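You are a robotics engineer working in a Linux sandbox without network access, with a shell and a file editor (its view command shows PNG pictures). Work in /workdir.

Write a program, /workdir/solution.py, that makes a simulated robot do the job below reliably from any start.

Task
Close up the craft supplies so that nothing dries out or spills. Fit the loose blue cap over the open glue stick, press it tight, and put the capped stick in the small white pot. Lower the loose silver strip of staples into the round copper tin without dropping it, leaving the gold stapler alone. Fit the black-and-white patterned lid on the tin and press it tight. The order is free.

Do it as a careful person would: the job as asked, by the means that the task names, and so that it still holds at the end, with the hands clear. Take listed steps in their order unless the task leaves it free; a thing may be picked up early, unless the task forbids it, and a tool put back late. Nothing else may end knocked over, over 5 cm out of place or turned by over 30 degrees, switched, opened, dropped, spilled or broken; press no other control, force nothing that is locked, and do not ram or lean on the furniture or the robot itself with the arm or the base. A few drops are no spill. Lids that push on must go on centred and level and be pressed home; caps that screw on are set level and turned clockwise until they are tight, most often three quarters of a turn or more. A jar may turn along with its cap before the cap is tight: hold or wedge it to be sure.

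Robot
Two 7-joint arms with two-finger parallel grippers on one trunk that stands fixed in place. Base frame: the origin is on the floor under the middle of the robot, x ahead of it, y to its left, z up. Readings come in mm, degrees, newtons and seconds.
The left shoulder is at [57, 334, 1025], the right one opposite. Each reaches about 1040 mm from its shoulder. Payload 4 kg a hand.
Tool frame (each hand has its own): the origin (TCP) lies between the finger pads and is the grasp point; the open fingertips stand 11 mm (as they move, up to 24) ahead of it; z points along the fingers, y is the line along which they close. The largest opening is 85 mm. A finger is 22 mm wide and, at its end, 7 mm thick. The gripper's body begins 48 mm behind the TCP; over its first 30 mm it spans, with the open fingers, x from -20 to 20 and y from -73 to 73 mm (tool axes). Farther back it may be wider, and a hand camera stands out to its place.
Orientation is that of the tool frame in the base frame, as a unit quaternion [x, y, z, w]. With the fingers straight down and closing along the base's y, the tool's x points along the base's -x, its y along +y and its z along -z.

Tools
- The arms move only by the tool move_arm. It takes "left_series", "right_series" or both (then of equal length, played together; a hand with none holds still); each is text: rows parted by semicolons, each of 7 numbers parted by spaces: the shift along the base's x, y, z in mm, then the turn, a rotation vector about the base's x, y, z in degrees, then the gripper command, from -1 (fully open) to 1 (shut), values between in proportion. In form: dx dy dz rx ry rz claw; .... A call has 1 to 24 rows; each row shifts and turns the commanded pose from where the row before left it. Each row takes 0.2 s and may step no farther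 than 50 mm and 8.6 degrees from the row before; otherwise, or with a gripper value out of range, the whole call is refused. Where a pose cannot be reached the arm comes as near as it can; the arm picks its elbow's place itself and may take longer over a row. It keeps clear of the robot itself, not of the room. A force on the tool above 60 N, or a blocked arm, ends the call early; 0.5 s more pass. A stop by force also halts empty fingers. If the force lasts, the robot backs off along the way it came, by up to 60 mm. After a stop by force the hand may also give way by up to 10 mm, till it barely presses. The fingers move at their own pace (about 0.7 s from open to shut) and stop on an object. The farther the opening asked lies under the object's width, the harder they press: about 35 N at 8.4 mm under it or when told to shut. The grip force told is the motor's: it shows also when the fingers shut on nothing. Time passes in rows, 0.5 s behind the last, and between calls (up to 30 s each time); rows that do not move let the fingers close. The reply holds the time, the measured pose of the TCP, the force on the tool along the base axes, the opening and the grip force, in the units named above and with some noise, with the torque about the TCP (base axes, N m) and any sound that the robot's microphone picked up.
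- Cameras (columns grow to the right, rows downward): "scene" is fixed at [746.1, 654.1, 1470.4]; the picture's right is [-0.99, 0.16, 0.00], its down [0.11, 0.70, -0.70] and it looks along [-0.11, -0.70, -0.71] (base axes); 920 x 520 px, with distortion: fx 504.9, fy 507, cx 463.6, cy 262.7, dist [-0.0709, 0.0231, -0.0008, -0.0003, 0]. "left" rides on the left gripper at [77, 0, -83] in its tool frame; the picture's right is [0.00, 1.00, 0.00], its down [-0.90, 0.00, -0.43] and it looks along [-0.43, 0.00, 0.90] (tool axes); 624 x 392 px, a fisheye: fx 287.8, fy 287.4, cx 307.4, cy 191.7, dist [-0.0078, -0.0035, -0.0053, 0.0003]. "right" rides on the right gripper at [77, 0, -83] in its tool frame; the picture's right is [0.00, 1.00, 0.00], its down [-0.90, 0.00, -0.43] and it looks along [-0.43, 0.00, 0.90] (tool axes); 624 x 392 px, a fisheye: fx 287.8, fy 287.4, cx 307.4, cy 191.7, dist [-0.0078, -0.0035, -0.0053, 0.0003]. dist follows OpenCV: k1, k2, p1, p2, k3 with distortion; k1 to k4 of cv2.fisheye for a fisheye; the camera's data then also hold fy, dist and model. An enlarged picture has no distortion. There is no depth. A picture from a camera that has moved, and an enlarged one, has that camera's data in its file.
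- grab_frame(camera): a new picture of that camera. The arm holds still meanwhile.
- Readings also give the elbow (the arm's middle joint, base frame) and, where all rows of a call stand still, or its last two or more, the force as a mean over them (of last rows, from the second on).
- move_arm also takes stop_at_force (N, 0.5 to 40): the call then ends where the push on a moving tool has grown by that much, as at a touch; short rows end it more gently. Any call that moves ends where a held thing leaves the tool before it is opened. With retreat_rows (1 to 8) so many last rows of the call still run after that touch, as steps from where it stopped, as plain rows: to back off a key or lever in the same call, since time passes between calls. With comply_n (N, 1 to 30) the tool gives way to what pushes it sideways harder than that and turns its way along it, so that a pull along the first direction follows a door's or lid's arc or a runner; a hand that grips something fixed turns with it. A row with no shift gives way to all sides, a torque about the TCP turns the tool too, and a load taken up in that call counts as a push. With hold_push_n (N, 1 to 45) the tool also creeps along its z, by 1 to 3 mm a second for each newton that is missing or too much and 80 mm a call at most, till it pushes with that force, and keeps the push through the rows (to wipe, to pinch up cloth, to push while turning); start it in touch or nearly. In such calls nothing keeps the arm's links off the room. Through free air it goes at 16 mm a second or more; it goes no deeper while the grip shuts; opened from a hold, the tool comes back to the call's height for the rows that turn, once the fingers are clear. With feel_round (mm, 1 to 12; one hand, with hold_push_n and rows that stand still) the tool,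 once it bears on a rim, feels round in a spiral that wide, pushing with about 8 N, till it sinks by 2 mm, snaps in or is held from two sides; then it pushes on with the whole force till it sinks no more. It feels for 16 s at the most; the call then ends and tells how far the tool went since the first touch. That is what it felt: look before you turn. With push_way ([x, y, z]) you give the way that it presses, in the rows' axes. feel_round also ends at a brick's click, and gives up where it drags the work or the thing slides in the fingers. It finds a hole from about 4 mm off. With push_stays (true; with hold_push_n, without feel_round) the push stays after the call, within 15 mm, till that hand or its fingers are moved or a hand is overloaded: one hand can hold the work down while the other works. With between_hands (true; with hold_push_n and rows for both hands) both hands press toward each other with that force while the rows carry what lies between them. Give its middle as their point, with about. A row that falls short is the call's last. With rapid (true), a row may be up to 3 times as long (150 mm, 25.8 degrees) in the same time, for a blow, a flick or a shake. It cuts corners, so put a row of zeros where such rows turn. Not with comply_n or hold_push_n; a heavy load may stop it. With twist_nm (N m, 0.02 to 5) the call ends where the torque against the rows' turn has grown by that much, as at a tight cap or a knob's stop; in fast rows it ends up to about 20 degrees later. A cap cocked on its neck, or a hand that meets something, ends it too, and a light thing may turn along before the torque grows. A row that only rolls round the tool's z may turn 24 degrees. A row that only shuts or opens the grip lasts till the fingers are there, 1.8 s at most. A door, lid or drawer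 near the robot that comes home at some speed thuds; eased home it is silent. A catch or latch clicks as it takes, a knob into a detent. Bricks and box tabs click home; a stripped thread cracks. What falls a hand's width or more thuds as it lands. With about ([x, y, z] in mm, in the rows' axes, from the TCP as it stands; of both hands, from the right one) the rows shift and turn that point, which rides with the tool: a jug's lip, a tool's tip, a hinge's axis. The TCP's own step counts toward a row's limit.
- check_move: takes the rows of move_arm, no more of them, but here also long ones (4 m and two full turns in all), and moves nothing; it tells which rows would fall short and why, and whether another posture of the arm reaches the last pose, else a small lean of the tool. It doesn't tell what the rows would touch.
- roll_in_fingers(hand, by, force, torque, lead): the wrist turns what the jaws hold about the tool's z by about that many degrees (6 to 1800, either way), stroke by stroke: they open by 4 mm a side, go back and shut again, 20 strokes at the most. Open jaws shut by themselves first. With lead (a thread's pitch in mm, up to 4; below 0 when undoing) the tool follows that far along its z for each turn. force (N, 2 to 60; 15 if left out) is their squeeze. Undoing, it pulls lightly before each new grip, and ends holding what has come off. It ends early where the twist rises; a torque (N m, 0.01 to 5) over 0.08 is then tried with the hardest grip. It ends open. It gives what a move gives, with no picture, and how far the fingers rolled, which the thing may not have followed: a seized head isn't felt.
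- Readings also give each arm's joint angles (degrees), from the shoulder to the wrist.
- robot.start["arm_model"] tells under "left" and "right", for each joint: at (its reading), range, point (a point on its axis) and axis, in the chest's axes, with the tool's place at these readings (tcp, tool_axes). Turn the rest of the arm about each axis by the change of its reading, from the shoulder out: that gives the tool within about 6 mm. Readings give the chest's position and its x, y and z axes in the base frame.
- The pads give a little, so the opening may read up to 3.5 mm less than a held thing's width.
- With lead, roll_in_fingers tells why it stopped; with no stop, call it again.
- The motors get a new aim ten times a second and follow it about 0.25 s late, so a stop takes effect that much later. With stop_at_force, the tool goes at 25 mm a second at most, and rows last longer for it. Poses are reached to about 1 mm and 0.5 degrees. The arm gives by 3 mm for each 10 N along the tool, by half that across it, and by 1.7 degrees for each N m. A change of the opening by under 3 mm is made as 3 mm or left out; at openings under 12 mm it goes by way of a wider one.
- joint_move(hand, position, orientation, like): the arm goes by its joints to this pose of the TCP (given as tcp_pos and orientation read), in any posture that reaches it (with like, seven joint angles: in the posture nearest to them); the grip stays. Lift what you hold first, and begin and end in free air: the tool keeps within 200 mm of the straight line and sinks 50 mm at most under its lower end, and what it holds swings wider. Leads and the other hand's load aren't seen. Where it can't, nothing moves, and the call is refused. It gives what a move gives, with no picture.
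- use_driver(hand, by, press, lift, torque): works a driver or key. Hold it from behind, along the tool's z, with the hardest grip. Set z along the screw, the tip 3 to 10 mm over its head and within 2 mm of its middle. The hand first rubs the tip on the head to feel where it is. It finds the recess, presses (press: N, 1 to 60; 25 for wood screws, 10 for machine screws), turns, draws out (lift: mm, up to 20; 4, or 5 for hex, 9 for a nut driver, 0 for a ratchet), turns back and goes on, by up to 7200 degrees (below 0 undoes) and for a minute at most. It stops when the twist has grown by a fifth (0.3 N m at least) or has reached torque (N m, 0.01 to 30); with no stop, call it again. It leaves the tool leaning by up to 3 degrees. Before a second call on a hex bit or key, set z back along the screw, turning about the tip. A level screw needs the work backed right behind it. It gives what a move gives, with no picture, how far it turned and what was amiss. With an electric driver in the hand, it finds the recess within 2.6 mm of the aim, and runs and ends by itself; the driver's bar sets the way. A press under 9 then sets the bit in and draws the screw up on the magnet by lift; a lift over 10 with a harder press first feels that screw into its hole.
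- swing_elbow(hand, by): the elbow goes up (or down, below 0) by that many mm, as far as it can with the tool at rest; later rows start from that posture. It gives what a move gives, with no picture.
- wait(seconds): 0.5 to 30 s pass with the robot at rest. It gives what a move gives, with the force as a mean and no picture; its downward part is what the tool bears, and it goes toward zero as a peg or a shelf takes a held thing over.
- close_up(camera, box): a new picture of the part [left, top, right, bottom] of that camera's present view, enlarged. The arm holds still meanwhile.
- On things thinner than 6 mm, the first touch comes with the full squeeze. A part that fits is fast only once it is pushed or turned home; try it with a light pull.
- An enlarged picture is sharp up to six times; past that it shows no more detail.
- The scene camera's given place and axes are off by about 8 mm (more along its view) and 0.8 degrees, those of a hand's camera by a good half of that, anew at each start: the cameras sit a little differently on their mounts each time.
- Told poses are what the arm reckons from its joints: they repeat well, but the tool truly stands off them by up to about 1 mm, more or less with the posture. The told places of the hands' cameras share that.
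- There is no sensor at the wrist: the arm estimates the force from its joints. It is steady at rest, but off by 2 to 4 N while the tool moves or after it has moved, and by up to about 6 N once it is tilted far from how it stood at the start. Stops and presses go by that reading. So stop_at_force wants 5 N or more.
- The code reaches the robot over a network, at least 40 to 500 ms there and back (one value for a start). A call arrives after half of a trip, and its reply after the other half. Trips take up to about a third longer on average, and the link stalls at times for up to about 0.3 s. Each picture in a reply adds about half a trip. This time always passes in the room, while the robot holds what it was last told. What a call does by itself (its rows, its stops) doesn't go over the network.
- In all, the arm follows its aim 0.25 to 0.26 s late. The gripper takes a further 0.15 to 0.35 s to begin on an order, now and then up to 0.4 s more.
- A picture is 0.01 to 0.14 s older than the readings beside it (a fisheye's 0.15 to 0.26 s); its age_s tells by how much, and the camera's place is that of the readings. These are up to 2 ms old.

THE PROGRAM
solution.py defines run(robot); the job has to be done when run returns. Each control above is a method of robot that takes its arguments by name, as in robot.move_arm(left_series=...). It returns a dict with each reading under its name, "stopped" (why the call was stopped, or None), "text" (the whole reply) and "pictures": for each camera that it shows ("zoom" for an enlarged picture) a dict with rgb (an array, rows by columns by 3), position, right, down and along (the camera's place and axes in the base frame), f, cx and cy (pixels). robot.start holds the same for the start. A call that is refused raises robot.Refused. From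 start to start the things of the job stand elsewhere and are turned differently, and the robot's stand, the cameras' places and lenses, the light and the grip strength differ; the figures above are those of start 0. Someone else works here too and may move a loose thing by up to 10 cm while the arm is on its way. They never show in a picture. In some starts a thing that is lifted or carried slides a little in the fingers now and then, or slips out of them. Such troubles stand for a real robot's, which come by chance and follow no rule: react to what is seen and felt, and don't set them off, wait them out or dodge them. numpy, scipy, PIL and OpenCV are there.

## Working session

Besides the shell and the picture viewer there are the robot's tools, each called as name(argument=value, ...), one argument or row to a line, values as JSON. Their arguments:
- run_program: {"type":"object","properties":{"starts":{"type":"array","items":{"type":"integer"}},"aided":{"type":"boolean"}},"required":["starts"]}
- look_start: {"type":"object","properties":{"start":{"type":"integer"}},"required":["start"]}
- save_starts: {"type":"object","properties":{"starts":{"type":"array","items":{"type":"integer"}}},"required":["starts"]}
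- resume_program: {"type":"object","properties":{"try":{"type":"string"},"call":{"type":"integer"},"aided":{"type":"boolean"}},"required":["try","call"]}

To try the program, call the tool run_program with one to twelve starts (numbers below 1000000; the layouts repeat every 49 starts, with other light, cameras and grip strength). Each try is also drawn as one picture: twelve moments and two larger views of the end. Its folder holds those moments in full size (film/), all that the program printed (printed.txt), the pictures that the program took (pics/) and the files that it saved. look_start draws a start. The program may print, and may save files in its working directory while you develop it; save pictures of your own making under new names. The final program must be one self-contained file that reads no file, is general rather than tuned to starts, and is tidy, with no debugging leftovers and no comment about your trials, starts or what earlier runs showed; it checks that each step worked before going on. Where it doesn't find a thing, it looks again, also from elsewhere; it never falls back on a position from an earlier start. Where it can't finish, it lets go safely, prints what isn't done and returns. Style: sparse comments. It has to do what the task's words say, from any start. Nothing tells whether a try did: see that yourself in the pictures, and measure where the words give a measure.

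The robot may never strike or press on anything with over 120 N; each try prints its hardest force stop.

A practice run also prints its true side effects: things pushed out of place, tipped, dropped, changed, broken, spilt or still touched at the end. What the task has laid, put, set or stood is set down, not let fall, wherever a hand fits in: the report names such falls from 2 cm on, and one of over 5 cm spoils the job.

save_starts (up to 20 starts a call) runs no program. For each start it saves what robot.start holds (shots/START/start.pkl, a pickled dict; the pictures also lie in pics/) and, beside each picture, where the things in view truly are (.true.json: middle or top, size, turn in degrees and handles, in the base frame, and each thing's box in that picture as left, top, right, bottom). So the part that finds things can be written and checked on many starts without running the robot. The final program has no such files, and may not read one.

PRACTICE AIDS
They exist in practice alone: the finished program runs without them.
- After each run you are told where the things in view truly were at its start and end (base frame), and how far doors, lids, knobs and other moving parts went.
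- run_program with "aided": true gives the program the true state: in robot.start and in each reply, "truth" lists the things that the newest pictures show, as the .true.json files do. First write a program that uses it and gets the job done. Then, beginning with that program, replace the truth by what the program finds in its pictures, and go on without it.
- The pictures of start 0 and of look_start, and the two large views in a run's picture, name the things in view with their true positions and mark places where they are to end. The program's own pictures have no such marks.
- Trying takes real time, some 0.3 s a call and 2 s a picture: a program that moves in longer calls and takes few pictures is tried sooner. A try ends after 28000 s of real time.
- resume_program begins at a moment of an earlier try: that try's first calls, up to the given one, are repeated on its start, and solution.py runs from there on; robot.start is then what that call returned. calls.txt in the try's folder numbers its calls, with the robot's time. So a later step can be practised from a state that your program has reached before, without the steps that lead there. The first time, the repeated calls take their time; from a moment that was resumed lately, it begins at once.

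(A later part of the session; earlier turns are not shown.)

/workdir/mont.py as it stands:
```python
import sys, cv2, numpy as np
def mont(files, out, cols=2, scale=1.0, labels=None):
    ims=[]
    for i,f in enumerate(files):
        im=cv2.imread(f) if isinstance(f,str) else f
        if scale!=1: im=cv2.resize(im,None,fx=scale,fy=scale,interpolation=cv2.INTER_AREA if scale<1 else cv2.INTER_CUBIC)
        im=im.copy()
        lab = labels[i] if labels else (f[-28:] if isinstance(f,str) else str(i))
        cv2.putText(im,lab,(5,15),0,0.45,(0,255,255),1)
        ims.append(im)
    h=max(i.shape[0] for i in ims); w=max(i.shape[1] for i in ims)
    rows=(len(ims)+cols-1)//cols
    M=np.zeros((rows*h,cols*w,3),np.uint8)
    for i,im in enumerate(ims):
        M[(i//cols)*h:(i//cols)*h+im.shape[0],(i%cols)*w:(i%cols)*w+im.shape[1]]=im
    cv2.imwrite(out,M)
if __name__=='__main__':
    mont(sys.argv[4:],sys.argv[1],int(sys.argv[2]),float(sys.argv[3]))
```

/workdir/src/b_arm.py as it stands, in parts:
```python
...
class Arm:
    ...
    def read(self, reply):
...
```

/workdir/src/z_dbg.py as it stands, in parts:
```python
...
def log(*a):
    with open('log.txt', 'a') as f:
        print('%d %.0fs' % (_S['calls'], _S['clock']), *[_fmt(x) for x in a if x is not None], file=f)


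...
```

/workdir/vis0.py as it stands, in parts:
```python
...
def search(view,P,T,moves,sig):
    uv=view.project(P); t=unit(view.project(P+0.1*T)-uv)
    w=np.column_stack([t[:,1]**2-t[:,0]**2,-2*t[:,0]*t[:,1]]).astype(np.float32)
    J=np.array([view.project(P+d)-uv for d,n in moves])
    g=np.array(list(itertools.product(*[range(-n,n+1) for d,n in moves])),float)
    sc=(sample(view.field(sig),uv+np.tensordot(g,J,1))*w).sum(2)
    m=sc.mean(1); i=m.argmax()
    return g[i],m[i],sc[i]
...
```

run_program(
  starts=[15,16,2,4,6,8],
  aided=true,
)

```text
start 15: the program ran to its end; ended at 352 s after 263 calls; force stops 0; side effects: none; picture: runs/024_start15/film.png
truly, at the start (base frame, mm): glue stick middle [730.0, -182.0, 790.0], turned 175.0 degrees; white cup top [800.0, -82.0, 754.0], turned -176.0 degrees; staple strip middle [633.0, -294.0, 753.0], turned -19.0 degrees; copper tin top [822.0, 197.0, 751.0], turned 108.0 degrees; round copper tin middle [822.0, 197.0, 758.0], turned 108.0 degrees; patterned tin lid middle [660.0, -16.0, 754.0], turned -90.0 degrees; glue cap middle [780.0, -240.0, 764.0], turned -90.0 degrees; small white pot middle [800.0, -82.0, 785.0], turned -176.0 degrees
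truly, at the end (base frame, mm): glue stick middle [799.0, -83.0, 794.0], turned -179.0 degrees; white cup top [800.0, -82.0, 754.0], turned -176.0 degrees; staple strip middle [824.0, 195.0, 757.0], turned -12.0 degrees; copper tin top [826.0, 195.0, 751.0], turned 106.0 degrees; round copper tin middle [826.0, 195.0, 758.0], turned 106.0 degrees
truly, parts that move: bead page marker turns from -100 (shut) to 100 (open) degrees: 0.4 at the start, 0.4 to 0.4 on the way, 0.4 at the end; bead page marker turns from -100 (shut) to 100 (open) degrees: 0.4 at the start, 0.4 to 0.4 on the way, 0.4 at the end; bead page marker turns from -100 (shut) to 100 (open) degrees: 0.4 at the start, 0.4 to 0.4 on the way, 0.4 at the end

start 16: the program ran to its end; ended at 439 s after 314 calls; force stops 0; side effects: none; picture: runs/024_start16/film.png
truly, at the start (base frame, mm): glue stick middle [773.0, -376.0, 790.0], turned -50.0 degrees; staple strip middle [612.0, -204.0, 753.0], turned 150.0 degrees; copper tin top [632.0, 254.0, 751.0], turned 175.0 degrees; round copper tin middle [632.0, 254.0, 758.0], turned 175.0 degrees; patterned tin lid middle [610.0, 17.0, 754.0], turned -90.0 degrees
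truly, at the end (base frame, mm): glue stick middle [777.0, -154.0, 794.0], turned -33.0 degrees; white cup top [776.0, -154.0, 754.0], turned 33.0 degrees; staple strip middle [637.0, 254.0, 757.0], turned -134.0 degrees; copper tin top [637.0, 254.0, 751.0], turned 176.0 degrees; round copper tin middle [637.0, 254.0, 758.0], turned 176.0 degrees; patterned tin lid middle [637.0, 254.0, 765.0], turned -58.0 degrees
truly, parts that move: bead page marker turns from -100 (shut) to 100 (open) degrees: 0.4 at the start, 0.4 to 0.4 on the way, 0.4 at the end; bead page marker turns from -100 (shut) to 100 (open) degrees: 0.4 at the start, 0.4 to 0.4 on the way, 0.4 at the end; checked page turns from 0 (shut) to 180 (open) degrees: -0 at the start, -0 to -0 on the way, -0 at the end; bead page marker turns from -100 (shut) to 100 (open) degrees: 0.4 at the start, 0.4 to 0.4 on the way, 0.4 at the end
the staples is not where it was

start 2: the program ran to its end; ended at 395 s after 321 calls; force stops 0; side effects: none; picture: runs/024_start2/film.png
truly, at the start (base frame, mm): glue stick middle [644.0, -17.0, 790.0], turned 153.0 degrees; white cup top [832.0, -22.0, 754.0], turned -76.0 degrees; staple strip middle [773.0, 229.0, 753.0], turned 164.0 degrees; copper tin top [701.0, 508.0, 751.0], turned 116.0 degrees; round copper tin middle [701.0, 508.0, 758.0], turned 116.0 degrees
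truly, at the end (base frame, mm): glue stick middle [832.0, -22.0, 794.0], turned 146.0 degrees; white cup top [832.0, -22.0, 754.0], turned -76.0 degrees; staple strip middle [708.0, 509.0, 757.0], turned -165.0 degrees; copper tin top [710.0, 510.0, 751.0], turned 116.0 degrees; round copper tin middle [710.0, 510.0, 758.0], turned 116.0 degrees; patterned tin lid middle [710.0, 510.0, 765.0], turned -79.0 degrees
truly, parts that move: bead page marker turns from -100 (shut) to 100 (open) degrees: 0.4 at the start, 0.4 to 0.4 on the way, 0.4 at the end; bead page marker turns from -100 (shut) to 100 (open) degrees: 0.4 at the start, 0.4 to 0.4 on the way, 0.4 at the end; bead page marker turns from -100 (shut) to 100 (open) degrees: 0.4 at the start, 0.4 to 0.4 on the way, 0.4 at the end; journal front cover turns from 0 (shut) to 180 (open) degrees: 180 at the start, 180 to 180 on the way, 180 at the end; squared page turns from 0 (shut) to 180 (open) degrees: 180 at the start, 180 to 180 on the way, 180 at the end
the staples is not where it was

start 4: the program ran to its end; ended at 395 s after 294 calls; force stops 0; side effects: none; picture: runs/024_start4/film.png
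truly, at the start (base frame, mm): glue stick middle [722.0, -97.0, 790.0], turned 109.0 degrees; staple strip middle [764.0, -39.0, 753.0], turned -114.0 degrees; copper tin top [704.0, 445.0, 751.0], turned -22.0 degrees; round copper tin middle [704.0, 445.0, 758.0], turned -22.0 degrees; glue cap middle [780.0, -240.0, 764.0], turned -90.0 degrees; patterned tin lid middle [660.0, 248.0, 754.0], turned -90.0 degrees
truly, at the end (base frame, mm): glue stick middle [817.0, 105.0, 794.0], turned 124.0 degrees; white cup top [817.0, 105.0, 754.0], turned -51.0 degrees; staple strip middle [706.0, 444.0, 757.0], turned -171.0 degrees; copper tin top [705.0, 444.0, 751.0], turned -23.0 degrees; round copper tin middle [705.0, 444.0, 758.0], turned -23.0 degrees; patterned tin lid middle [705.0, 444.0, 765.0], turned -73.0 degrees
truly, parts that move: bead page marker turns from -100 (shut) to 100 (open) degrees: 0.4 at the start, 0.4 to 0.4 on the way, 0.4 at the end; bead page marker turns from -100 (shut) to 100 (open) degrees: 0.4 at the start, 0.4 to 0.4 on the way, 0.4 at the end; bead page marker turns from -100 (shut) to 100 (open) degrees: 0.4 at the start, 0.4 to 0.4 on the way, 0.4 at the end; squared page turns from 0 (shut) to 180 (open) degrees: 180 at the start, 180 to 180 on the way, 180 at the end; journal front cover turns from 0 (shut) to 180 (open) degrees: 180 at the start, 180 to 180 on the way, 180 at the end; checked page turns from 0 (shut) to 180 (open) degrees: -0 at the start, -0 to -0 on the way, -0 at the end

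start 6: the program ran to its end; ended at 371 s after 276 calls; force stops 0; side effects: none; picture: runs/024_start6/film.png
truly, at the start (base frame, mm): glue stick middle [737.0, 159.0, 790.0], turned -169.0 degrees; white cup top [714.0, -6.0, 754.0], turned 40.0 degrees; staple strip middle [855.0, 311.0, 753.0], turned -33.0 degrees; copper tin top [763.0, 301.0, 751.0], turned 29.0 degrees; round copper tin middle [763.0, 301.0, 758.0], turned 29.0 degrees; patterned tin lid middle [660.0, 319.0, 754.0], turned -90.0 degrees; small white pot middle [714.0, -6.0, 785.0], turned 40.0 degrees
truly, at the end (base frame, mm): glue stick middle [713.0, -6.0, 794.0], turned 178.0 degrees; white cup top [714.0, -6.0, 754.0], turned 40.0 degrees; staple strip middle [768.0, 301.0, 757.0], turned -5.0 degrees; copper tin top [769.0, 300.0, 751.0], turned 27.0 degrees; round copper tin middle [769.0, 300.0, 758.0], turned 27.0 degrees; patterned tin lid middle [769.0, 300.0, 765.0], turned -82.0 degrees
truly, parts that move: bead page marker turns from -100 (shut) to 100 (open) degrees: 0.4 at the start, 0.4 to 0.4 on the way, 0.4 at the end; bead page marker turns from -100 (shut) to 100 (open) degrees: 0.4 at the start, 0.4 to 0.4 on the way, 0.4 at the end; bead page marker turns from -100 (shut) to 100 (open) degrees: 0.4 at the start, 0.4 to 0.4 on the way, 0.4 at the end; squared page turns from 0 (shut) to 180 (open) degrees: 180 at the start, 180 to 180 on the way, 180 at the end; journal front cover turns from 0 (shut) to 180 (open) degrees: 180 at the start, 180 to 180 on the way, 180 at the end

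start 8: the program ran to its end; ended at 413 s after 286 calls; force stops 0; side effects: none; picture: runs/024_start8/film.png
truly, at the start (base frame, mm): glue stick middle [780.0, 66.0, 790.0], turned 129.0 degrees; white cup top [905.0, 11.0, 754.0], turned -179.0 degrees; staple strip middle [706.0, -192.0, 753.0], turned -39.0 degrees; copper tin top [748.0, 397.0, 751.0], turned -134.0 degrees; round copper tin middle [748.0, 397.0, 758.0], turned -134.0 degrees
truly, at the end (base frame, mm): glue stick middle [906.0, 12.0, 794.0], turned 128.0 degrees; white cup top [905.0, 11.0, 754.0], turned -179.0 degrees; staple strip middle [752.0, 397.0, 757.0], turned 5.0 degrees; copper tin top [753.0, 397.0, 751.0], turned -134.0 degrees; round copper tin middle [753.0, 397.0, 758.0], turned -134.0 degrees; patterned tin lid middle [753.0, 397.0, 765.0], turned -59.0 degrees
truly, parts that move: bead page marker turns from -100 (shut) to 100 (open) degrees: 0.4 at the start, 0.4 to 0.4 on the way, 0.4 at the end; bead page marker turns from -100 (shut) to 100 (open) degrees: 0.4 at the start, 0.4 to 0.4 on the way, 0.4 at the end; squared page turns from 0 (shut) to 180 (open) degrees: 180 at the start, 180 to 180 on the way, 180 at the end; page marker knot turns from -85 (shut) to 85 (open) degrees: -0 at the start, -0 to -0 on the way, -0 at the end; checked page turns from 0 (shut) to 180 (open) degrees: -0 at the start, -0 to -0 on the way, -0 at the end
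```

```bash
cd /workdir && cat > summ.py <<'EOF'
import sys,glob,re,numpy as np
for d in sorted(sum([glob.glob(f'runs/{a}*') for a in sys.argv[1:]],[])):
    try: L=open(d+'/log.txt').read().split('\n')
    except OSError: continue
    o=[]; see={}
    for l in L:
        w=l.split()
        if len(w)<3: continue
        k=w[2]
        if k=='down': o.append(f'{w[3][:3] if w[3]!="capped" else "cpd"}{float(w[4]):+.1f}')
        elif k=='pressed': o.append('SNAP' if w[4]=='True' else 'NOSNAP')
        elif k=='see':
            if float(w[5])<0.8: o.append(f'(see {w[3]} {w[5]} @{w[0]})')
        elif k=='held':
            v=np.array(re.search(r'\[(.*?)\]',l).group(1).split(),float); t=re.search(r'tilt(\S+)',l)
            t=t.group(1) if t and t.group(1)!='None' else 0
            if np.abs(v).max()>1.8 or float(w[4])<0.8 or float(t)>1: o.append(f'(held {w[3]} {w[4]} {v[:3].round(1)} tilt{t} @{w[0]})')
        elif k in('!!!!!','STOP','SHORT'): o.append('['+w[0]+' '+' '.join(w[2:])[:70]+']')
        elif k=='unwind': o.append('unwind')
        elif k=='heard:' and 'snap' not in l: o.append('['+w[0]+' '+' '.join(w[2:])[:40]+']')
    print(d[5:].replace('start',''),' '.join(o))
EOF
python3 summ.py 024
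```

```text
024_15 cap-0.3 SNAP (see pot 0.69 @145) cpd+0.2 sta-0.2 lid+2.2 (see closed 0.71 @243) SNAP
024_16 cap-0.6 SNAP cpd-0.5 (see staples 0.00 @185) [185 !!!!! the staples is not where it was] sta-0.7 lid+3.3 lid-1.4 SNAP
024_2 cap-0.6 SNAP cpd-0.5 (see staples 0.00 @177) [177 !!!!! the staples is not where it was] sta-0.3 lid+4.3 lid+4.3 lid+0.0 SNAP
024_4 unwind cap-0.1 SNAP cpd+0.3 sta-0.1 sta-0.0 lid+0.3 SNAP
024_6 unwind cap+0.1 SNAP cpd-0.1 sta-0.1 (see lid 0.79 @217) lid+4.0 lid+0.0 SNAP
024_8 unwind cap-1.1 SNAP cpd+0.4 sta-0.1 lid+4.2 lid+0.0 SNAP
```

```bash
cd /workdir && python3 mont.py tmp/m.png 4 0.45 runs/024_start15/v145* runs/024_start15/v243* runs/024_start6/v217* runs/024_start16/v185*; grep -h "^145 \|^243 " runs/024_start15/log.txt; grep -h "^185 " runs/024_start16/log.txt | head -1; grep -h "touch\|pressed" runs/024*/log.txt | cut -c1-50 | paste - - - -
```

```text
145 205s see pot right 0.69 [802.02 -83.52 752.29] err[ 2.5 -1.3] tilt0 z[750.0, 820.0]
243 328s see closed left 0.71 [823.88 196.41 752.97] err[0.6 1.3] tilt6 z[759.0, 778.0]
185 263s see staples left 0.00 [ 611.83 -203.21  750.  ] err[-24.2  95.8] tilt0 z[750.0, 756.0]
112 170s touch capped 1.57 2.60 <[ 735. -182.  869	120 177s pressed capped True [ 0.15 -0.52  0.47]	247 334s touch closed 2.09 1.70 <[824. 196. 797.] 	259 344s pressed closed True [ 0.15  0.68 -1.71]
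117 179s touch capped 1.17 -0.60 <[ 774. -377.  86	126 188s pressed capped True [ 0.36 -0.65 -0.13]	304 426s touch closed -0.63 2.30 <[639. 253. 797.]	310 431s pressed closed True [ 0.09 -0.12 -1.73]
116 157s touch capped 1.17 1.00 <[646. -17. 869.] 	122 163s pressed capped True [-0.59 -0.73 -0.13]	307 380s touch closed -0.63 2.80 <[713. 511. 797.]	317 388s pressed closed True [-0.63 -0.5  -1.93]
120 180s touch capped 1.57 0.70 <[724. -98. 869.] 	126 185s pressed capped True [-0.6   0.31  0.27]	283 382s touch closed -0.03 2.50 <[708. 444. 797.]	290 388s pressed closed True [ 0.62 -0.29 -1.53]
118 186s touch capped 1.32 -1.10 <[735. 155. 869.]	129 196s pressed capped True [ 0.43 -0.57  0.22]	263 355s touch closed -0.73 0.40 <[772. 300. 797.]	272 364s pressed closed True [ 0.12 -0.06 -1.83]
119 192s touch capped 0.52 -0.10 <[775.  64. 869.]	130 204s pressed capped True [-0.4  -0.27 -0.58]	272 395s touch closed -0.33 3.40 <[755. 396. 797.]	282 405s pressed closed True [ 0.39 -0.02 -1.63]
```

View /workdir/tmp/m.png

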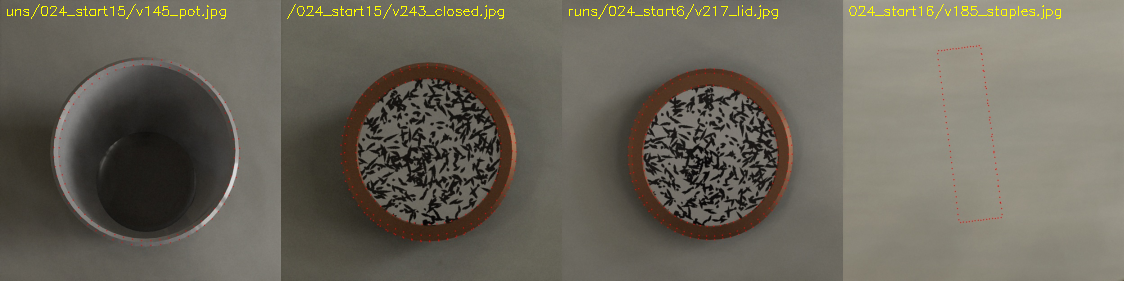

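run_program(
  starts=[10,11,12,13,17,18,19,20,21,22,23,24],
  aided=true,
)

```text
start 10: the program ran to its end; ended at 352 s after 269 calls; force stops 0; side effects: none; picture: runs/025_start10/film.png
truly, at the start (base frame, mm): glue stick middle [691.0, -378.0, 790.0], turned 102.0 degrees; staple strip middle [605.0, -128.0, 753.0], turned -150.0 degrees; copper tin top [588.0, 215.0, 751.0], turned 58.0 degrees; round copper tin middle [588.0, 215.0, 758.0], turned 58.0 degrees; patterned tin lid middle [610.0, 40.0, 754.0], turned -90.0 degrees; glue cap middle [730.0, -240.0, 764.0], turned -90.0 degrees; small white pot middle [724.0, -57.0, 785.0], turned 134.0 degrees
truly, at the end (base frame, mm): glue stick middle [724.0, -57.0, 794.0], turned 129.0 degrees; white cup top [724.0, -57.0, 754.0], turned 134.0 degrees; staple strip middle [589.0, 214.0, 757.0], turned -133.0 degrees; copper tin top [590.0, 214.0, 751.0], turned 59.0 degrees; round copper tin middle [590.0, 214.0, 758.0], turned 59.0 degrees; patterned tin lid middle [590.0, 214.0, 765.0], turned -74.0 degrees
truly, parts that move: squared page turns from 0 (shut) to 180 (open) degrees: 180 at the start, 180 to 180 on the way, 180 at the end; journal front cover turns from 0 (shut) to 180 (open) degrees: 180 at the start, 180 to 180 on the way, 180 at the end; checked page turns from 0 (shut) to 180 (open) degrees: -0 at the start, -0 to -0 on the way, -0 at the end; bead page marker turns from -100 (shut) to 100 (open) degrees: 0.4 at the start, 0.4 to 0.4 on the way, 0.4 at the end

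start 11: the program ran to its end; ended at 365 s after 268 calls; force stops 0; side effects: none; picture: runs/025_start11/film.png
truly, at the start (base frame, mm): glue stick middle [693.0, -99.0, 790.0], turned 83.0 degrees; white cup top [646.0, 157.0, 754.0], turned -115.0 degrees; staple strip middle [752.0, 386.0, 753.0], turned -133.0 degrees; copper tin top [783.0, 263.0, 751.0], turned 68.0 degrees; round copper tin middle [783.0, 263.0, 758.0], turned 68.0 degrees; patterned tin lid middle [660.0, 275.0, 754.0], turned -90.0 degrees; small white pot middle [646.0, 157.0, 785.0], turned -115.0 degrees
truly, at the end (base frame, mm): glue stick middle [645.0, 155.0, 794.0], turned 104.0 degrees; white cup top [646.0, 157.0, 754.0], turned -115.0 degrees; staple strip middle [785.0, 263.0, 757.0], turned 176.0 degrees; copper tin top [785.0, 263.0, 751.0], turned 70.0 degrees; round copper tin middle [785.0, 263.0, 758.0], turned 70.0 degrees; glue cap middle [645.0, 155.0, 833.0], turned -64.0 degrees; small white pot middle [646.0, 157.0, 785.0], turned -115.0 degrees
truly, parts that move: bead page marker turns from -100 (shut) to 100 (open) degrees: 0.4 at the start, 0.4 to 0.4 on the way, 0.4 at the end; bead page marker turns from -100 (shut) to 100 (open) degrees: 0.4 at the start, 0.4 to 0.4 on the way, 0.4 at the end; bead page marker turns from -100 (shut) to 100 (open) degrees: 0.4 at the start, 0.4 to 0.4 on the way, 0.4 at the end; journal front cover turns from 0 (shut) to 180 (open) degrees: 180 at the start, 180 to 180 on the way, 180 at the end; squared page turns from 0 (shut) to 180 (open) degrees: 180 at the start, 180 to 180 on the way, 180 at the end

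start 12: the program ran to its end; ended at 427 s after 344 calls; force stops 0; side effects: charm tin was pushed out of place; picture: runs/025_start12/film.png
truly, at the start (base frame, mm): glue stick middle [598.0, 82.0, 790.0], turned -4.0 degrees; white cup top [650.0, -52.0, 754.0], turned 95.0 degrees; staple strip middle [634.0, 200.0, 753.0], turned 4.0 degrees; copper tin top [621.0, 471.0, 751.0], turned -120.0 degrees; round copper tin middle [621.0, 471.0, 758.0], turned -120.0 degrees; small white pot middle [650.0, -52.0, 785.0], turned 95.0 degrees; patterned tin lid middle [610.0, 264.0, 754.0], turned -90.0 degrees
truly, at the end (base frame, mm): glue stick middle [648.0, -52.0, 794.0], turned -12.0 degrees; white cup top [650.0, -52.0, 754.0], turned 95.0 degrees; staple strip middle [80.0, 680.0, 58.0], turned 142.0 degrees; copper tin top [87.0, 675.0, 61.0], turned -124.0 degrees; round copper tin middle [81.0, 679.0, 58.0], turned -124.0 degrees
truly, parts that move: bead page marker turns from -100 (shut) to 100 (open) degrees: 0.4 at the start, 0.4 to 0.4 on the way, 0.4 at the end; bead page marker turns from -100 (shut) to 100 (open) degrees: 0.4 at the start, 0.4 to 0.4 on the way, 0.4 at the end; squared page turns from 0 (shut) to 180 (open) degrees: 180 at the start, 180 to 180 on the way, 180 at the end; journal front cover turns from 0 (shut) to 180 (open) degrees: 180 at the start, 180 to 180 on the way, 180 at the end
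the staples is not where it was
the tin is not where it was
the lid cannot be put down
the lid cannot be put down
the lid cannot be put down
the lid cannot be put down
the lid cannot be put down
the lid cannot be put down
not done: cover lid

start 13: the program ran to its end; ended at 355 s after 267 calls; force stops 0; side effects: none; picture: runs/025_start13/film.png
truly, at the start (base frame, mm): glue stick middle [770.0, 94.0, 790.0], turned 137.0 degrees; white cup top [644.0, -48.0, 754.0], turned -81.0 degrees; staple strip middle [674.0, 222.0, 753.0], turned 162.0 degrees; copper tin top [634.0, 343.0, 751.0], turned 153.0 degrees; round copper tin middle [634.0, 343.0, 758.0], turned 153.0 degrees; patterned tin lid middle [660.0, 159.0, 754.0], turned -90.0 degrees; small white pot middle [644.0, -48.0, 785.0], turned -81.0 degrees
truly, at the end (base frame, mm): glue stick middle [645.0, -49.0, 794.0], turned 123.0 degrees; white cup top [644.0, -48.0, 754.0], turned -81.0 degrees; staple strip middle [636.0, 343.0, 757.0], turned -179.0 degrees; copper tin top [636.0, 343.0, 751.0], turned 153.0 degrees; round copper tin middle [636.0, 343.0, 758.0], turned 153.0 degrees; patterned tin lid middle [636.0, 343.0, 765.0], turned -73.0 degrees
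truly, parts that move: squared page turns from 0 (shut) to 180 (open) degrees: 180 at the start, 180 to 180 on the way, 180 at the end; checked page turns from 0 (shut) to 180 (open) degrees: -0 at the start, -0 to -0 on the way, -0 at the end; bead page marker turns from -100 (shut) to 100 (open) degrees: 0.4 at the start, 0.4 to 0.4 on the way, 0.4 at the end; bead page marker turns from -100 (shut) to 100 (open) degrees: 0.4 at the start, 0.4 to 0.4 on the way, 0.4 at the end; tea-stained page turns from 0 (shut) to 180 (open) degrees: -0 at the start, -0 to -0 on the way, -0 at the end; journal front cover turns from 0 (shut) to 180 (open) degrees: 180 at the start, 180 to 180 on the way, 180 at the end

start 17: the program ran to its end; ended at 374 s after 271 calls; force stops 0; side effects: none; picture: runs/025_start17/film.png
truly, at the start (base frame, mm): glue stick middle [646.0, -118.0, 790.0], turned 7.0 degrees; staple strip middle [831.0, -47.0, 753.0], turned 163.0 degrees; copper tin top [650.0, 369.0, 751.0], turned -30.0 degrees; round copper tin middle [650.0, 369.0, 758.0], turned -30.0 degrees; patterned tin lid middle [660.0, 175.0, 754.0], turned -90.0 degrees; small white pot middle [707.0, 75.0, 785.0], turned 28.0 degrees
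truly, at the end (base frame, mm): glue stick middle [706.0, 75.0, 794.0], turned 20.0 degrees; white cup top [707.0, 75.0, 754.0], turned 28.0 degrees; copper tin top [651.0, 368.0, 751.0], turned -30.0 degrees; round copper tin middle [651.0, 368.0, 758.0], turned -30.0 degrees; patterned tin lid middle [651.0, 368.0, 765.0], turned -72.0 degrees
truly, parts that move: squared page turns from 0 (shut) to 180 (open) degrees: 180 at the start, 180 to 180 on the way, 180 at the end; journal front cover turns from 0 (shut) to 180 (open) degrees: 180 at the start, 180 to 180 on the way, 180 at the end; checked page turns from 0 (shut) to 180 (open) degrees: -0 at the start, -0 to -0 on the way, -0 at the end; tea-stained page turns from 0 (shut) to 180 (open) degrees: -0 at the start, -0 to -0 on the way, -0 at the end; bead page marker turns from -100 (shut) to 100 (open) degrees: 0.4 at the start, 0.4 to 0.4 on the way, 0.4 at the end; bead page marker turns from -100 (shut) to 100 (open) degrees: 0.4 at the start, 0.4 to 0.4 on the way, 0.4 at the end

start 18: the program ran to its end; ended at 369 s after 277 calls; force stops 0; side effects: none; picture: runs/025_start18/film.png
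truly, at the start (base frame, mm): glue stick middle [710.0, -83.0, 790.0], turned -86.0 degrees; white cup top [634.0, -105.0, 754.0], turned -113.0 degrees; staple strip middle [586.0, 269.0, 753.0], turned 170.0 degrees; copper tin top [682.0, 292.0, 751.0], turned 101.0 degrees; round copper tin middle [682.0, 292.0, 758.0], turned 101.0 degrees; small white pot middle [634.0, -105.0, 785.0], turned -113.0 degrees; patterned tin lid middle [610.0, 147.0, 754.0], turned -90.0 degrees; glue cap middle [730.0, -140.0, 764.0], turned -90.0 degrees
truly, at the end (base frame, mm): glue stick middle [635.0, -105.0, 794.0], turned -90.0 degrees; white cup top [634.0, -105.0, 754.0], turned -113.0 degrees; staple strip middle [687.0, 294.0, 757.0], turned 175.0 degrees; copper tin top [687.0, 294.0, 751.0], turned 100.0 degrees; round copper tin middle [687.0, 294.0, 758.0], turned 100.0 degrees; patterned tin lid middle [687.0, 294.0, 765.0], turned -65.0 degrees; glue cap middle [635.0, -105.0, 833.0], turned -164.0 degrees
truly, parts that move: bead page marker turns from -100 (shut) to 100 (open) degrees: 0.4 at the start, 0.4 to 0.4 on the way, 0.4 at the end; bead page marker turns from -100 (shut) to 100 (open) degrees: 0.4 at the start, 0.4 to 0.4 on the way, 0.4 at the end; bead page marker turns from -100 (shut) to 100 (open) degrees: 0.4 at the start, 0.4 to 0.4 on the way, 0.4 at the end; journal front cover turns from 0 (shut) to 180 (open) degrees: 180 at the start, 180 to 180 on the way, 180 at the end

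start 19: the program ran to its end; ended at 325 s after 263 calls; force stops 0; side effects: none; picture: runs/025_start19/film.png
truly, at the start (base frame, mm): glue stick middle [848.0, -12.0, 790.0], turned 178.0 degrees; white cup top [772.0, 22.0, 754.0], turned 20.0 degrees; staple strip middle [649.0, -61.0, 753.0], turned 152.0 degrees; copper tin top [633.0, 94.0, 751.0], turned -126.0 degrees; round copper tin middle [633.0, 94.0, 758.0], turned -126.0 degrees; patterned tin lid middle [660.0, 222.0, 754.0], turned -90.0 degrees; small white pot middle [772.0, 22.0, 785.0], turned 20.0 degrees
truly, at the end (base frame, mm): glue stick middle [770.0, 21.0, 794.0], turned -177.0 degrees; white cup top [772.0, 22.0, 754.0], turned 20.0 degrees; staple strip middle [635.0, 94.0, 757.0], turned 157.0 degrees; copper tin top [636.0, 95.0, 751.0], turned -126.0 degrees; round copper tin middle [636.0, 95.0, 758.0], turned -126.0 degrees
truly, parts that move: bead page marker turns from -100 (shut) to 100 (open) degrees: 0.4 at the start, 0.4 to 0.4 on the way, 0.4 at the end; bead page marker turns from -100 (shut) to 100 (open) degrees: 0.4 at the start, 0.4 to 0.4 on the way, 0.4 at the end; checked page turns from 0 (shut) to 180 (open) degrees: -0 at the start, -0 to -0 on the way, -0 at the end; tea-stained page turns from 0 (shut) to 180 (open) degrees: -0 at the start, -0 to -0 on the way, -0 at the end; blue page turns from 0 (shut) to 180 (open) degrees: -0 at the start, -0 to -0 on the way, -0 at the end; squared page turns from 0 (shut) to 180 (open) degrees: 180 at the start, 180 to 180 on the way, 180 at the end

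start 20: the program ran to its end; ended at 329 s after 274 calls; force stops 0; side effects: none; picture: runs/025_start20/film.png
truly, at the start (base frame, mm): glue stick middle [592.0, 188.0, 790.0], turned -157.0 degrees; white cup top [795.0, 91.0, 754.0], turned -63.0 degrees; staple strip middle [647.0, 97.0, 753.0], turned -29.0 degrees; copper tin top [784.0, 206.0, 751.0], turned -126.0 degrees; round copper tin middle [784.0, 206.0, 758.0], turned -126.0 degrees; patterned tin lid middle [610.0, 268.0, 754.0], turned -90.0 degrees; glue cap middle [730.0, -190.0, 764.0], turned -90.0 degrees
truly, at the end (base frame, mm): glue stick middle [794.0, 89.0, 794.0], turned -160.0 degrees; white cup top [795.0, 91.0, 754.0], turned -63.0 degrees; staple strip middle [787.0, 206.0, 757.0], turned -9.0 degrees; copper tin top [786.0, 206.0, 751.0], turned -126.0 degrees; round copper tin middle [786.0, 206.0, 758.0], turned -126.0 degrees
truly, parts that move: bead page marker turns from -100 (shut) to 100 (open) degrees: 0.4 at the start, 0.4 to 0.4 on the way, 0.4 at the end; bead page marker turns from -100 (shut) to 100 (open) degrees: 0.4 at the start, 0.4 to 0.4 on the way, 0.4 at the end; squared page turns from 0 (shut) to 180 (open) degrees: 180 at the start, 180 to 180 on the way, 180 at the end; journal front cover turns from 0 (shut) to 180 (open) degrees: 180 at the start, 180 to 180 on the way, 180 at the end

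start 21: the program ran to its end; ended at 316 s after 267 calls; force stops 0; side effects: none; picture: runs/025_start21/film.png
truly, at the start (base frame, mm): glue stick middle [730.0, -349.0, 790.0], turned -37.0 degrees; staple strip middle [720.0, -28.0, 753.0], turned -89.0 degrees; copper tin top [709.0, 194.0, 751.0], turned -25.0 degrees; round copper tin middle [709.0, 194.0, 758.0], turned -25.0 degrees; patterned tin lid middle [660.0, 59.0, 754.0], turned -90.0 degrees; blind vane middle [321.0, -800.0, 1511.0], turned to 10.7 degrees (shut -70.0, open 55.0)
truly, at the end (base frame, mm): glue stick middle [829.0, -66.0, 794.0], turned -17.0 degrees; white cup top [830.0, -65.0, 754.0], turned -35.0 degrees; copper tin top [710.0, 191.0, 751.0], turned -24.0 degrees; round copper tin middle [710.0, 191.0, 758.0], turned -24.0 degrees; patterned tin lid middle [710.0, 191.0, 765.0], turned -76.0 degrees
truly, parts that move: blind vane turns from -70 (shut) to 55 (open) degrees: 10.7 at the start, 10.7 to 10.7 on the way, 10.7 at the end; bead page marker turns from -100 (shut) to 100 (open) degrees: 0.4 at the start, 0.4 to 0.4 on the way, 0.4 at the end; bead page marker turns from -100 (shut) to 100 (open) degrees: 0.4 at the start, 0.4 to 0.4 on the way, 0.4 at the end; checked page turns from 0 (shut) to 180 (open) degrees: -0 at the start, -0 to -0 on the way, -0 at the end; tea-stained page turns from 0 (shut) to 180 (open) degrees: -0 at the start, -0 to -0 on the way, -0 at the end; blue page turns from 0 (shut) to 180 (open) degrees: -0 at the start, -0 to -0 on the way, -0 at the end; journal front cover turns from 0 (shut) to 180 (open) degrees: 180 at the start, 180 to 180 on the way, 180 at the end; squared page turns from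 0 (shut) to 180 (open) degrees: 180 at the start, 180 to 180 on the way, 180 at the end

start 22: the program ran to its end; ended at 454 s after 285 calls; force stops 0; side effects: none; picture: runs/025_start22/film.png
truly, at the start (base frame, mm): glue stick middle [584.0, -42.0, 790.0], turned 24.0 degrees; white cup top [611.0, 112.0, 754.0], turned -41.0 degrees; staple strip middle [754.0, 94.0, 753.0], turned 149.0 degrees; copper tin top [683.0, 496.0, 751.0], turned -48.0 degrees; round copper tin middle [683.0, 496.0, 758.0], turned -48.0 degrees; patterned tin lid middle [610.0, 308.0, 754.0], turned -90.0 degrees; small white pot middle [611.0, 112.0, 785.0], turned -41.0 degrees
truly, at the end (base frame, mm): glue stick middle [611.0, 112.0, 794.0], turned 35.0 degrees; white cup top [611.0, 112.0, 754.0], turned -41.0 degrees; copper tin top [684.0, 497.0, 751.0], turned -49.0 degrees; round copper tin middle [684.0, 497.0, 758.0], turned -49.0 degrees; patterned tin lid middle [684.0, 497.0, 765.0], turned -63.0 degrees; glue cap middle [611.0, 112.0, 833.0], turned -61.0 degrees; small white pot middle [611.0, 112.0, 785.0], turned -41.0 degrees
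truly, parts that move: bead page marker turns from -100 (shut) to 100 (open) degrees: 0.4 at the start, 0.4 to 0.4 on the way, 0.4 at the end; bead page marker turns from -100 (shut) to 100 (open) degrees: 0.4 at the start, 0.4 to 0.4 on the way, 0.4 at the end; squared page turns from 0 (shut) to 180 (open) degrees: 180 at the start, 180 to 180 on the way, 180 at the end; journal front cover turns from 0 (shut) to 180 (open) degrees: 180 at the start, 180 to 180 on the way, 180 at the end

start 23: the program ran to its end; ended at 346 s after 281 calls; force stops 0; side effects: none; picture: runs/025_start23/film.png
truly, at the start (base frame, mm): glue stick middle [713.0, -358.0, 790.0], turned 26.0 degrees; white cup top [782.0, 133.0, 754.0], turned 101.0 degrees; staple strip middle [608.0, -175.0, 753.0], turned -2.0 degrees; copper tin top [746.0, 283.0, 751.0], turned 140.0 degrees; round copper tin middle [746.0, 283.0, 758.0], turned 140.0 degrees; glue cap middle [730.0, -240.0, 764.0], turned -90.0 degrees
truly, at the end (base frame, mm): glue stick middle [781.0, 131.0, 794.0], turned 61.0 degrees; white cup top [782.0, 133.0, 754.0], turned 101.0 degrees; staple strip middle [750.0, 280.0, 757.0], turned -6.0 degrees; copper tin top [751.0, 281.0, 751.0], turned 138.0 degrees; round copper tin middle [751.0, 281.0, 758.0], turned 138.0 degrees; patterned tin lid middle [751.0, 281.0, 765.0], turned -63.0 degrees
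truly, parts that move: bead page marker turns from -100 (shut) to 100 (open) degrees: 0.4 at the start, 0.4 to 0.4 on the way, 0.4 at the end; bead page marker turns from -100 (shut) to 100 (open) degrees: 0.4 at the start, 0.4 to 0.4 on the way, 0.4 at the end; squared page turns from 0 (shut) to 180 (open) degrees: 180 at the start, 180 to 180 on the way, 180 at the end; journal front cover turns from 0 (shut) to 180 (open) degrees: 180 at the start, 180 to 180 on the way, 180 at the end; bead page marker turns from -100 (shut) to 100 (open) degrees: 0.4 at the start, 0.4 to 0.4 on the way, 0.4 at the end

start 24: the program ran to its end; ended at 477 s after 288 calls; force stops 0; side effects: none; picture: runs/025_start24/film.png
truly, at the start (base frame, mm): glue stick middle [631.0, -284.0, 790.0], turned 2.0 degrees; white cup top [805.0, 146.0, 754.0], turned 102.0 degrees; staple strip middle [630.0, 172.0, 753.0], turned 179.0 degrees; copper tin top [838.0, 250.0, 751.0], turned -163.0 degrees; round copper tin middle [838.0, 250.0, 758.0], turned -163.0 degrees
truly, at the end (base frame, mm): glue stick middle [804.0, 148.0, 794.0], turned 34.0 degrees; white cup top [805.0, 146.0, 754.0], turned 102.0 degrees; staple strip middle [843.0, 242.0, 757.0], turned 158.0 degrees; copper tin top [844.0, 244.0, 751.0], turned -163.0 degrees; round copper tin middle [844.0, 244.0, 758.0], turned -163.0 degrees
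truly, parts that move: bead page marker turns from -100 (shut) to 100 (open) degrees: 0.4 at the start, 0.4 to 0.4 on the way, 0.4 at the end; bead page marker turns from -100 (shut) to 100 (open) degrees: 0.4 at the start, 0.4 to 0.4 on the way, 0.4 at the end; squared page turns from 0 (shut) to 180 (open) degrees: 180 at the start, 180 to 180 on the way, 180 at the end; journal front cover turns from 0 (shut) to 180 (open) degrees: 180 at the start, 180 to 180 on the way, 180 at the end
```

```bash
cd /workdir; python3 summ.py 025; sed -n '/===== cover lid/,$p' runs/025_start12/log.txt | grep -v "heard: snap" | head -40 | cut -c1-170
```

```text
025_10 cap-0.4 SNAP cpd-0.2 sta-0.7 lid-0.1 SNAP
025_11 (see lid 0.79 @50) unwind cap-0.1 [132 STOP stopped in row 1 (right hand): the arm was blocked; the commanded] NOSNAP cpd+0.2 sta-0.4 lid-0.6 SNAP
025_12 unwind cap-0.7 SNAP (held capped 0.67 [1.6 1.3 2.7] tilt1 @161) cpd+2.5 (see staples 0.07 @186) [186 !!!!! the staples is not where it was] unwind (held staples 0.89 [-0.4  2.  -0. ] tilt0 @236) sta-0.1 (held lid 0.86 [-0.   2.1 -0.3] tilt0 @276) lid+3.3 (see tin 0.00 @285) (see tin 0.00 @292) (see tin 0.00 @299) (see tin 0.00 @306) [306 !!!!! the tin is not where it was] lid+10.3 [312 !!!!! the lid cannot be put down] lid+10.3 [318 !!!!! the lid cannot be put down] lid+10.3 [324 !!!!! the lid cannot be put down] lid+10.9 [330 !!!!! the lid cannot be put down] lid+10.9 [336 !!!!! the lid cannot be put down] lid+10.7 [342 !!!!! the lid cannot be put down] [344 heard: thud]
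025_13 cap+0.2 (see capped 0.78 @112) SNAP cpd-0.6 sta-0.3 lid-0.0 SNAP
025_17 unwind cap+0.2 SNAP cpd-0.1 sta-0.1 (held lid 0.89 [ 2.4 -0.2  0.4] tilt0 @247) lid+0.0 SNAP
025_18 unwind cap-0.9 SNAP cpd+0.2 sta-0.3 lid+3.6 lid-0.1 SNAP
025_19 cap-0.3 SNAP cpd-0.5 sta-0.6 (see lid 0.78 @221) lid+2.2 SNAP
025_20 unwind (see stick 0.78 @101) cap-0.7 SNAP cpd+0.5 (held staples 0.94 [ 0.6  2.  -0.1] tilt0 @204) sta-0.2 lid+0.2 SNAP
025_21 cap-0.1 SNAP cpd+0.2 sta-0.6 lid+1.6 SNAP
025_22 unwind cap-0.8 SNAP cpd-0.3 sta+0.1 (see lid 0.77 @224) lid+2.6 (held lid 0.62 [2.9 0.8 1.2] tilt6 @258) lid+1.2 SNAP
025_23 unwind cap-1.2 SNAP cpd+0.0 sta-0.1 lid+4.0 (held lid 0.90 [-1.   0.7 -1.9] tilt2 @252) lid-1.1 SNAP
025_24 (held cap 0.94 [-0.7  1.9 -0.7] tilt0 @104) cap-0.8 SNAP cpd-0.2 sta-0.3 lid+2.3 (held lid 0.77 [ 0.2  0.3 -1. ] tilt6 @252) lid+1.4 (see closed 0.73 @262) [281 STOP stopped in row 1 (left hand): the arm was blocked; the commanded ] NOSNAP
246 323s ===== cover lid
246 323s plan lid left 0.04 <[608. 265. 770.] az-7 t10> 68 <[619. 472. 782.] az14 t10>
253 329s plan lid left 0.04 <[608. 265. 770.] az-7 t10> 68 <[619. 470. 782.] az14 t10>
257 332s see lid left 0.83 [609.44 265.37 749.16] err[-0.6  1.4] tilt0 z[750.0, 759.0]
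257 332s plan lid left 0.04 <[608. 266. 770.] az-7 t10> 68 <[619. 470. 782.] az14 t10>
261 335s see lid left 0.94 [609.5  265.39 749.51] err[-0.3  1.4] tilt0 z[750.0, 759.0]
267 342s grasp lid 68.00 [-0.34  0.18  1.02]
272 346s see tin left 1.00 [620.45 472.12 750.29] err[-0.5  1.1] tilt0 z[750.0, 766.0]
276 350s    pitch 0.91 [ 0.33 -0.    0.06]
276 350s held lid 0.86 [-0.03  2.09 -0.28  0.    0.    0.  ] err[-0.4  0.8] tilt0 z[781.0, 790.0]
277 351s lined lid [ 0.07  0.57  0.72  0.01 -0.08  0.3 ]
280 357s down lid 3.32 True [ 0.43  0.88  3.32 -0.1  -0.09  0.18]
285 361s see tin left 0.00 [620.28 462.59 750.29] err[57.3  3.6] tilt1 z[778.0, 795.0]
292 368s see tin left 0.00 [619.89 462.52 748.17] err[56.9  3.7] tilt1 z[779.0, 796.0]
299 375s see tin left 0.00 [619.87 462.71 747.24] err[56.9  4. ] tilt1 z[778.0, 795.0]
306 381s see tin left 0.00 [618.88 468.74 748.04] err[55.9  9.9] tilt1 z[779.0, 795.0]
306 381s !!!!! the tin is not where it was
310 386s    pitch 0.90 [-0.17  0.   -0.03]
310 386s held lid 0.89 [-0.4   0.7  -0.14  0.    0.    0.  ] err[-0.6  1.6] tilt1 z[765.0, 775.0]
311 388s down lid 10.28 True [-0.24 -0.27 10.28  0.24 -0.23 -0.04]
312 389s !!!!! the lid cannot be put down
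316 393s    pitch 0.89 [-0.17  0.   -0.03]
316 393s held lid 0.90 [-0.   -0.47 -0.23  0.    0.    0.  ] err[-0.9  1.2] tilt1 z[764.0, 775.0]
317 395s down lid 10.26 True [ 0.76  0.16 10.26 -0.21  0.35  0.03]
318 396s !!!!! the lid cannot be put down
322 399s    pitch 0.89 [-0.38  0.   -0.07]
322 399s held lid 0.89 [-0.29 -0.07  0.38  0.    0.    0.  ] err[-0.6  1.9] tilt0 z[765.0, 775.0]
323 401s down lid 10.33 True [-0.23 -0.2  10.33  0.35 -0.23  0.08]
324 402s !!!!! the lid cannot be put down
328 406s    pitch 0.90 [-0.21 -0.   -0.04]
328 406s held lid 0.90 [0.21 0.24 0.1  0.   0.   0.  ] err[-1.   2.1] tilt1 z[764.0, 775.0]
329 408s down lid 10.94 True [-0.42  0.14 10.94 -0.21  0.24  0.03]
330 409s !!!!! the lid cannot be put down
334 412s    pitch 0.88 [-0.38 -0.22 -0.07]
334 412s held lid 0.89 [ 0.11  0.08 -0.06  0.    0.    0.  ] err[-0.4  1.2] tilt1 z[764.0, 775.0]
335 414s down lid 10.87 True [ 0.29  0.02 10.87 -0.21  0.24  0.03]
336 415s !!!!! the lid cannot be put down
340 419s    pitch 0.91 [-0.21  0.   -0.04]
340 419s held lid 0.91 [ 0.13 -0.08  0.14  0.    0.    0.  ] err[-0.9  1.8] tilt1 z[765.0, 775.0]
341 421s down lid 10.72 True [-0.08  0.73 10.72  0.01 -0.22  0.05]
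```

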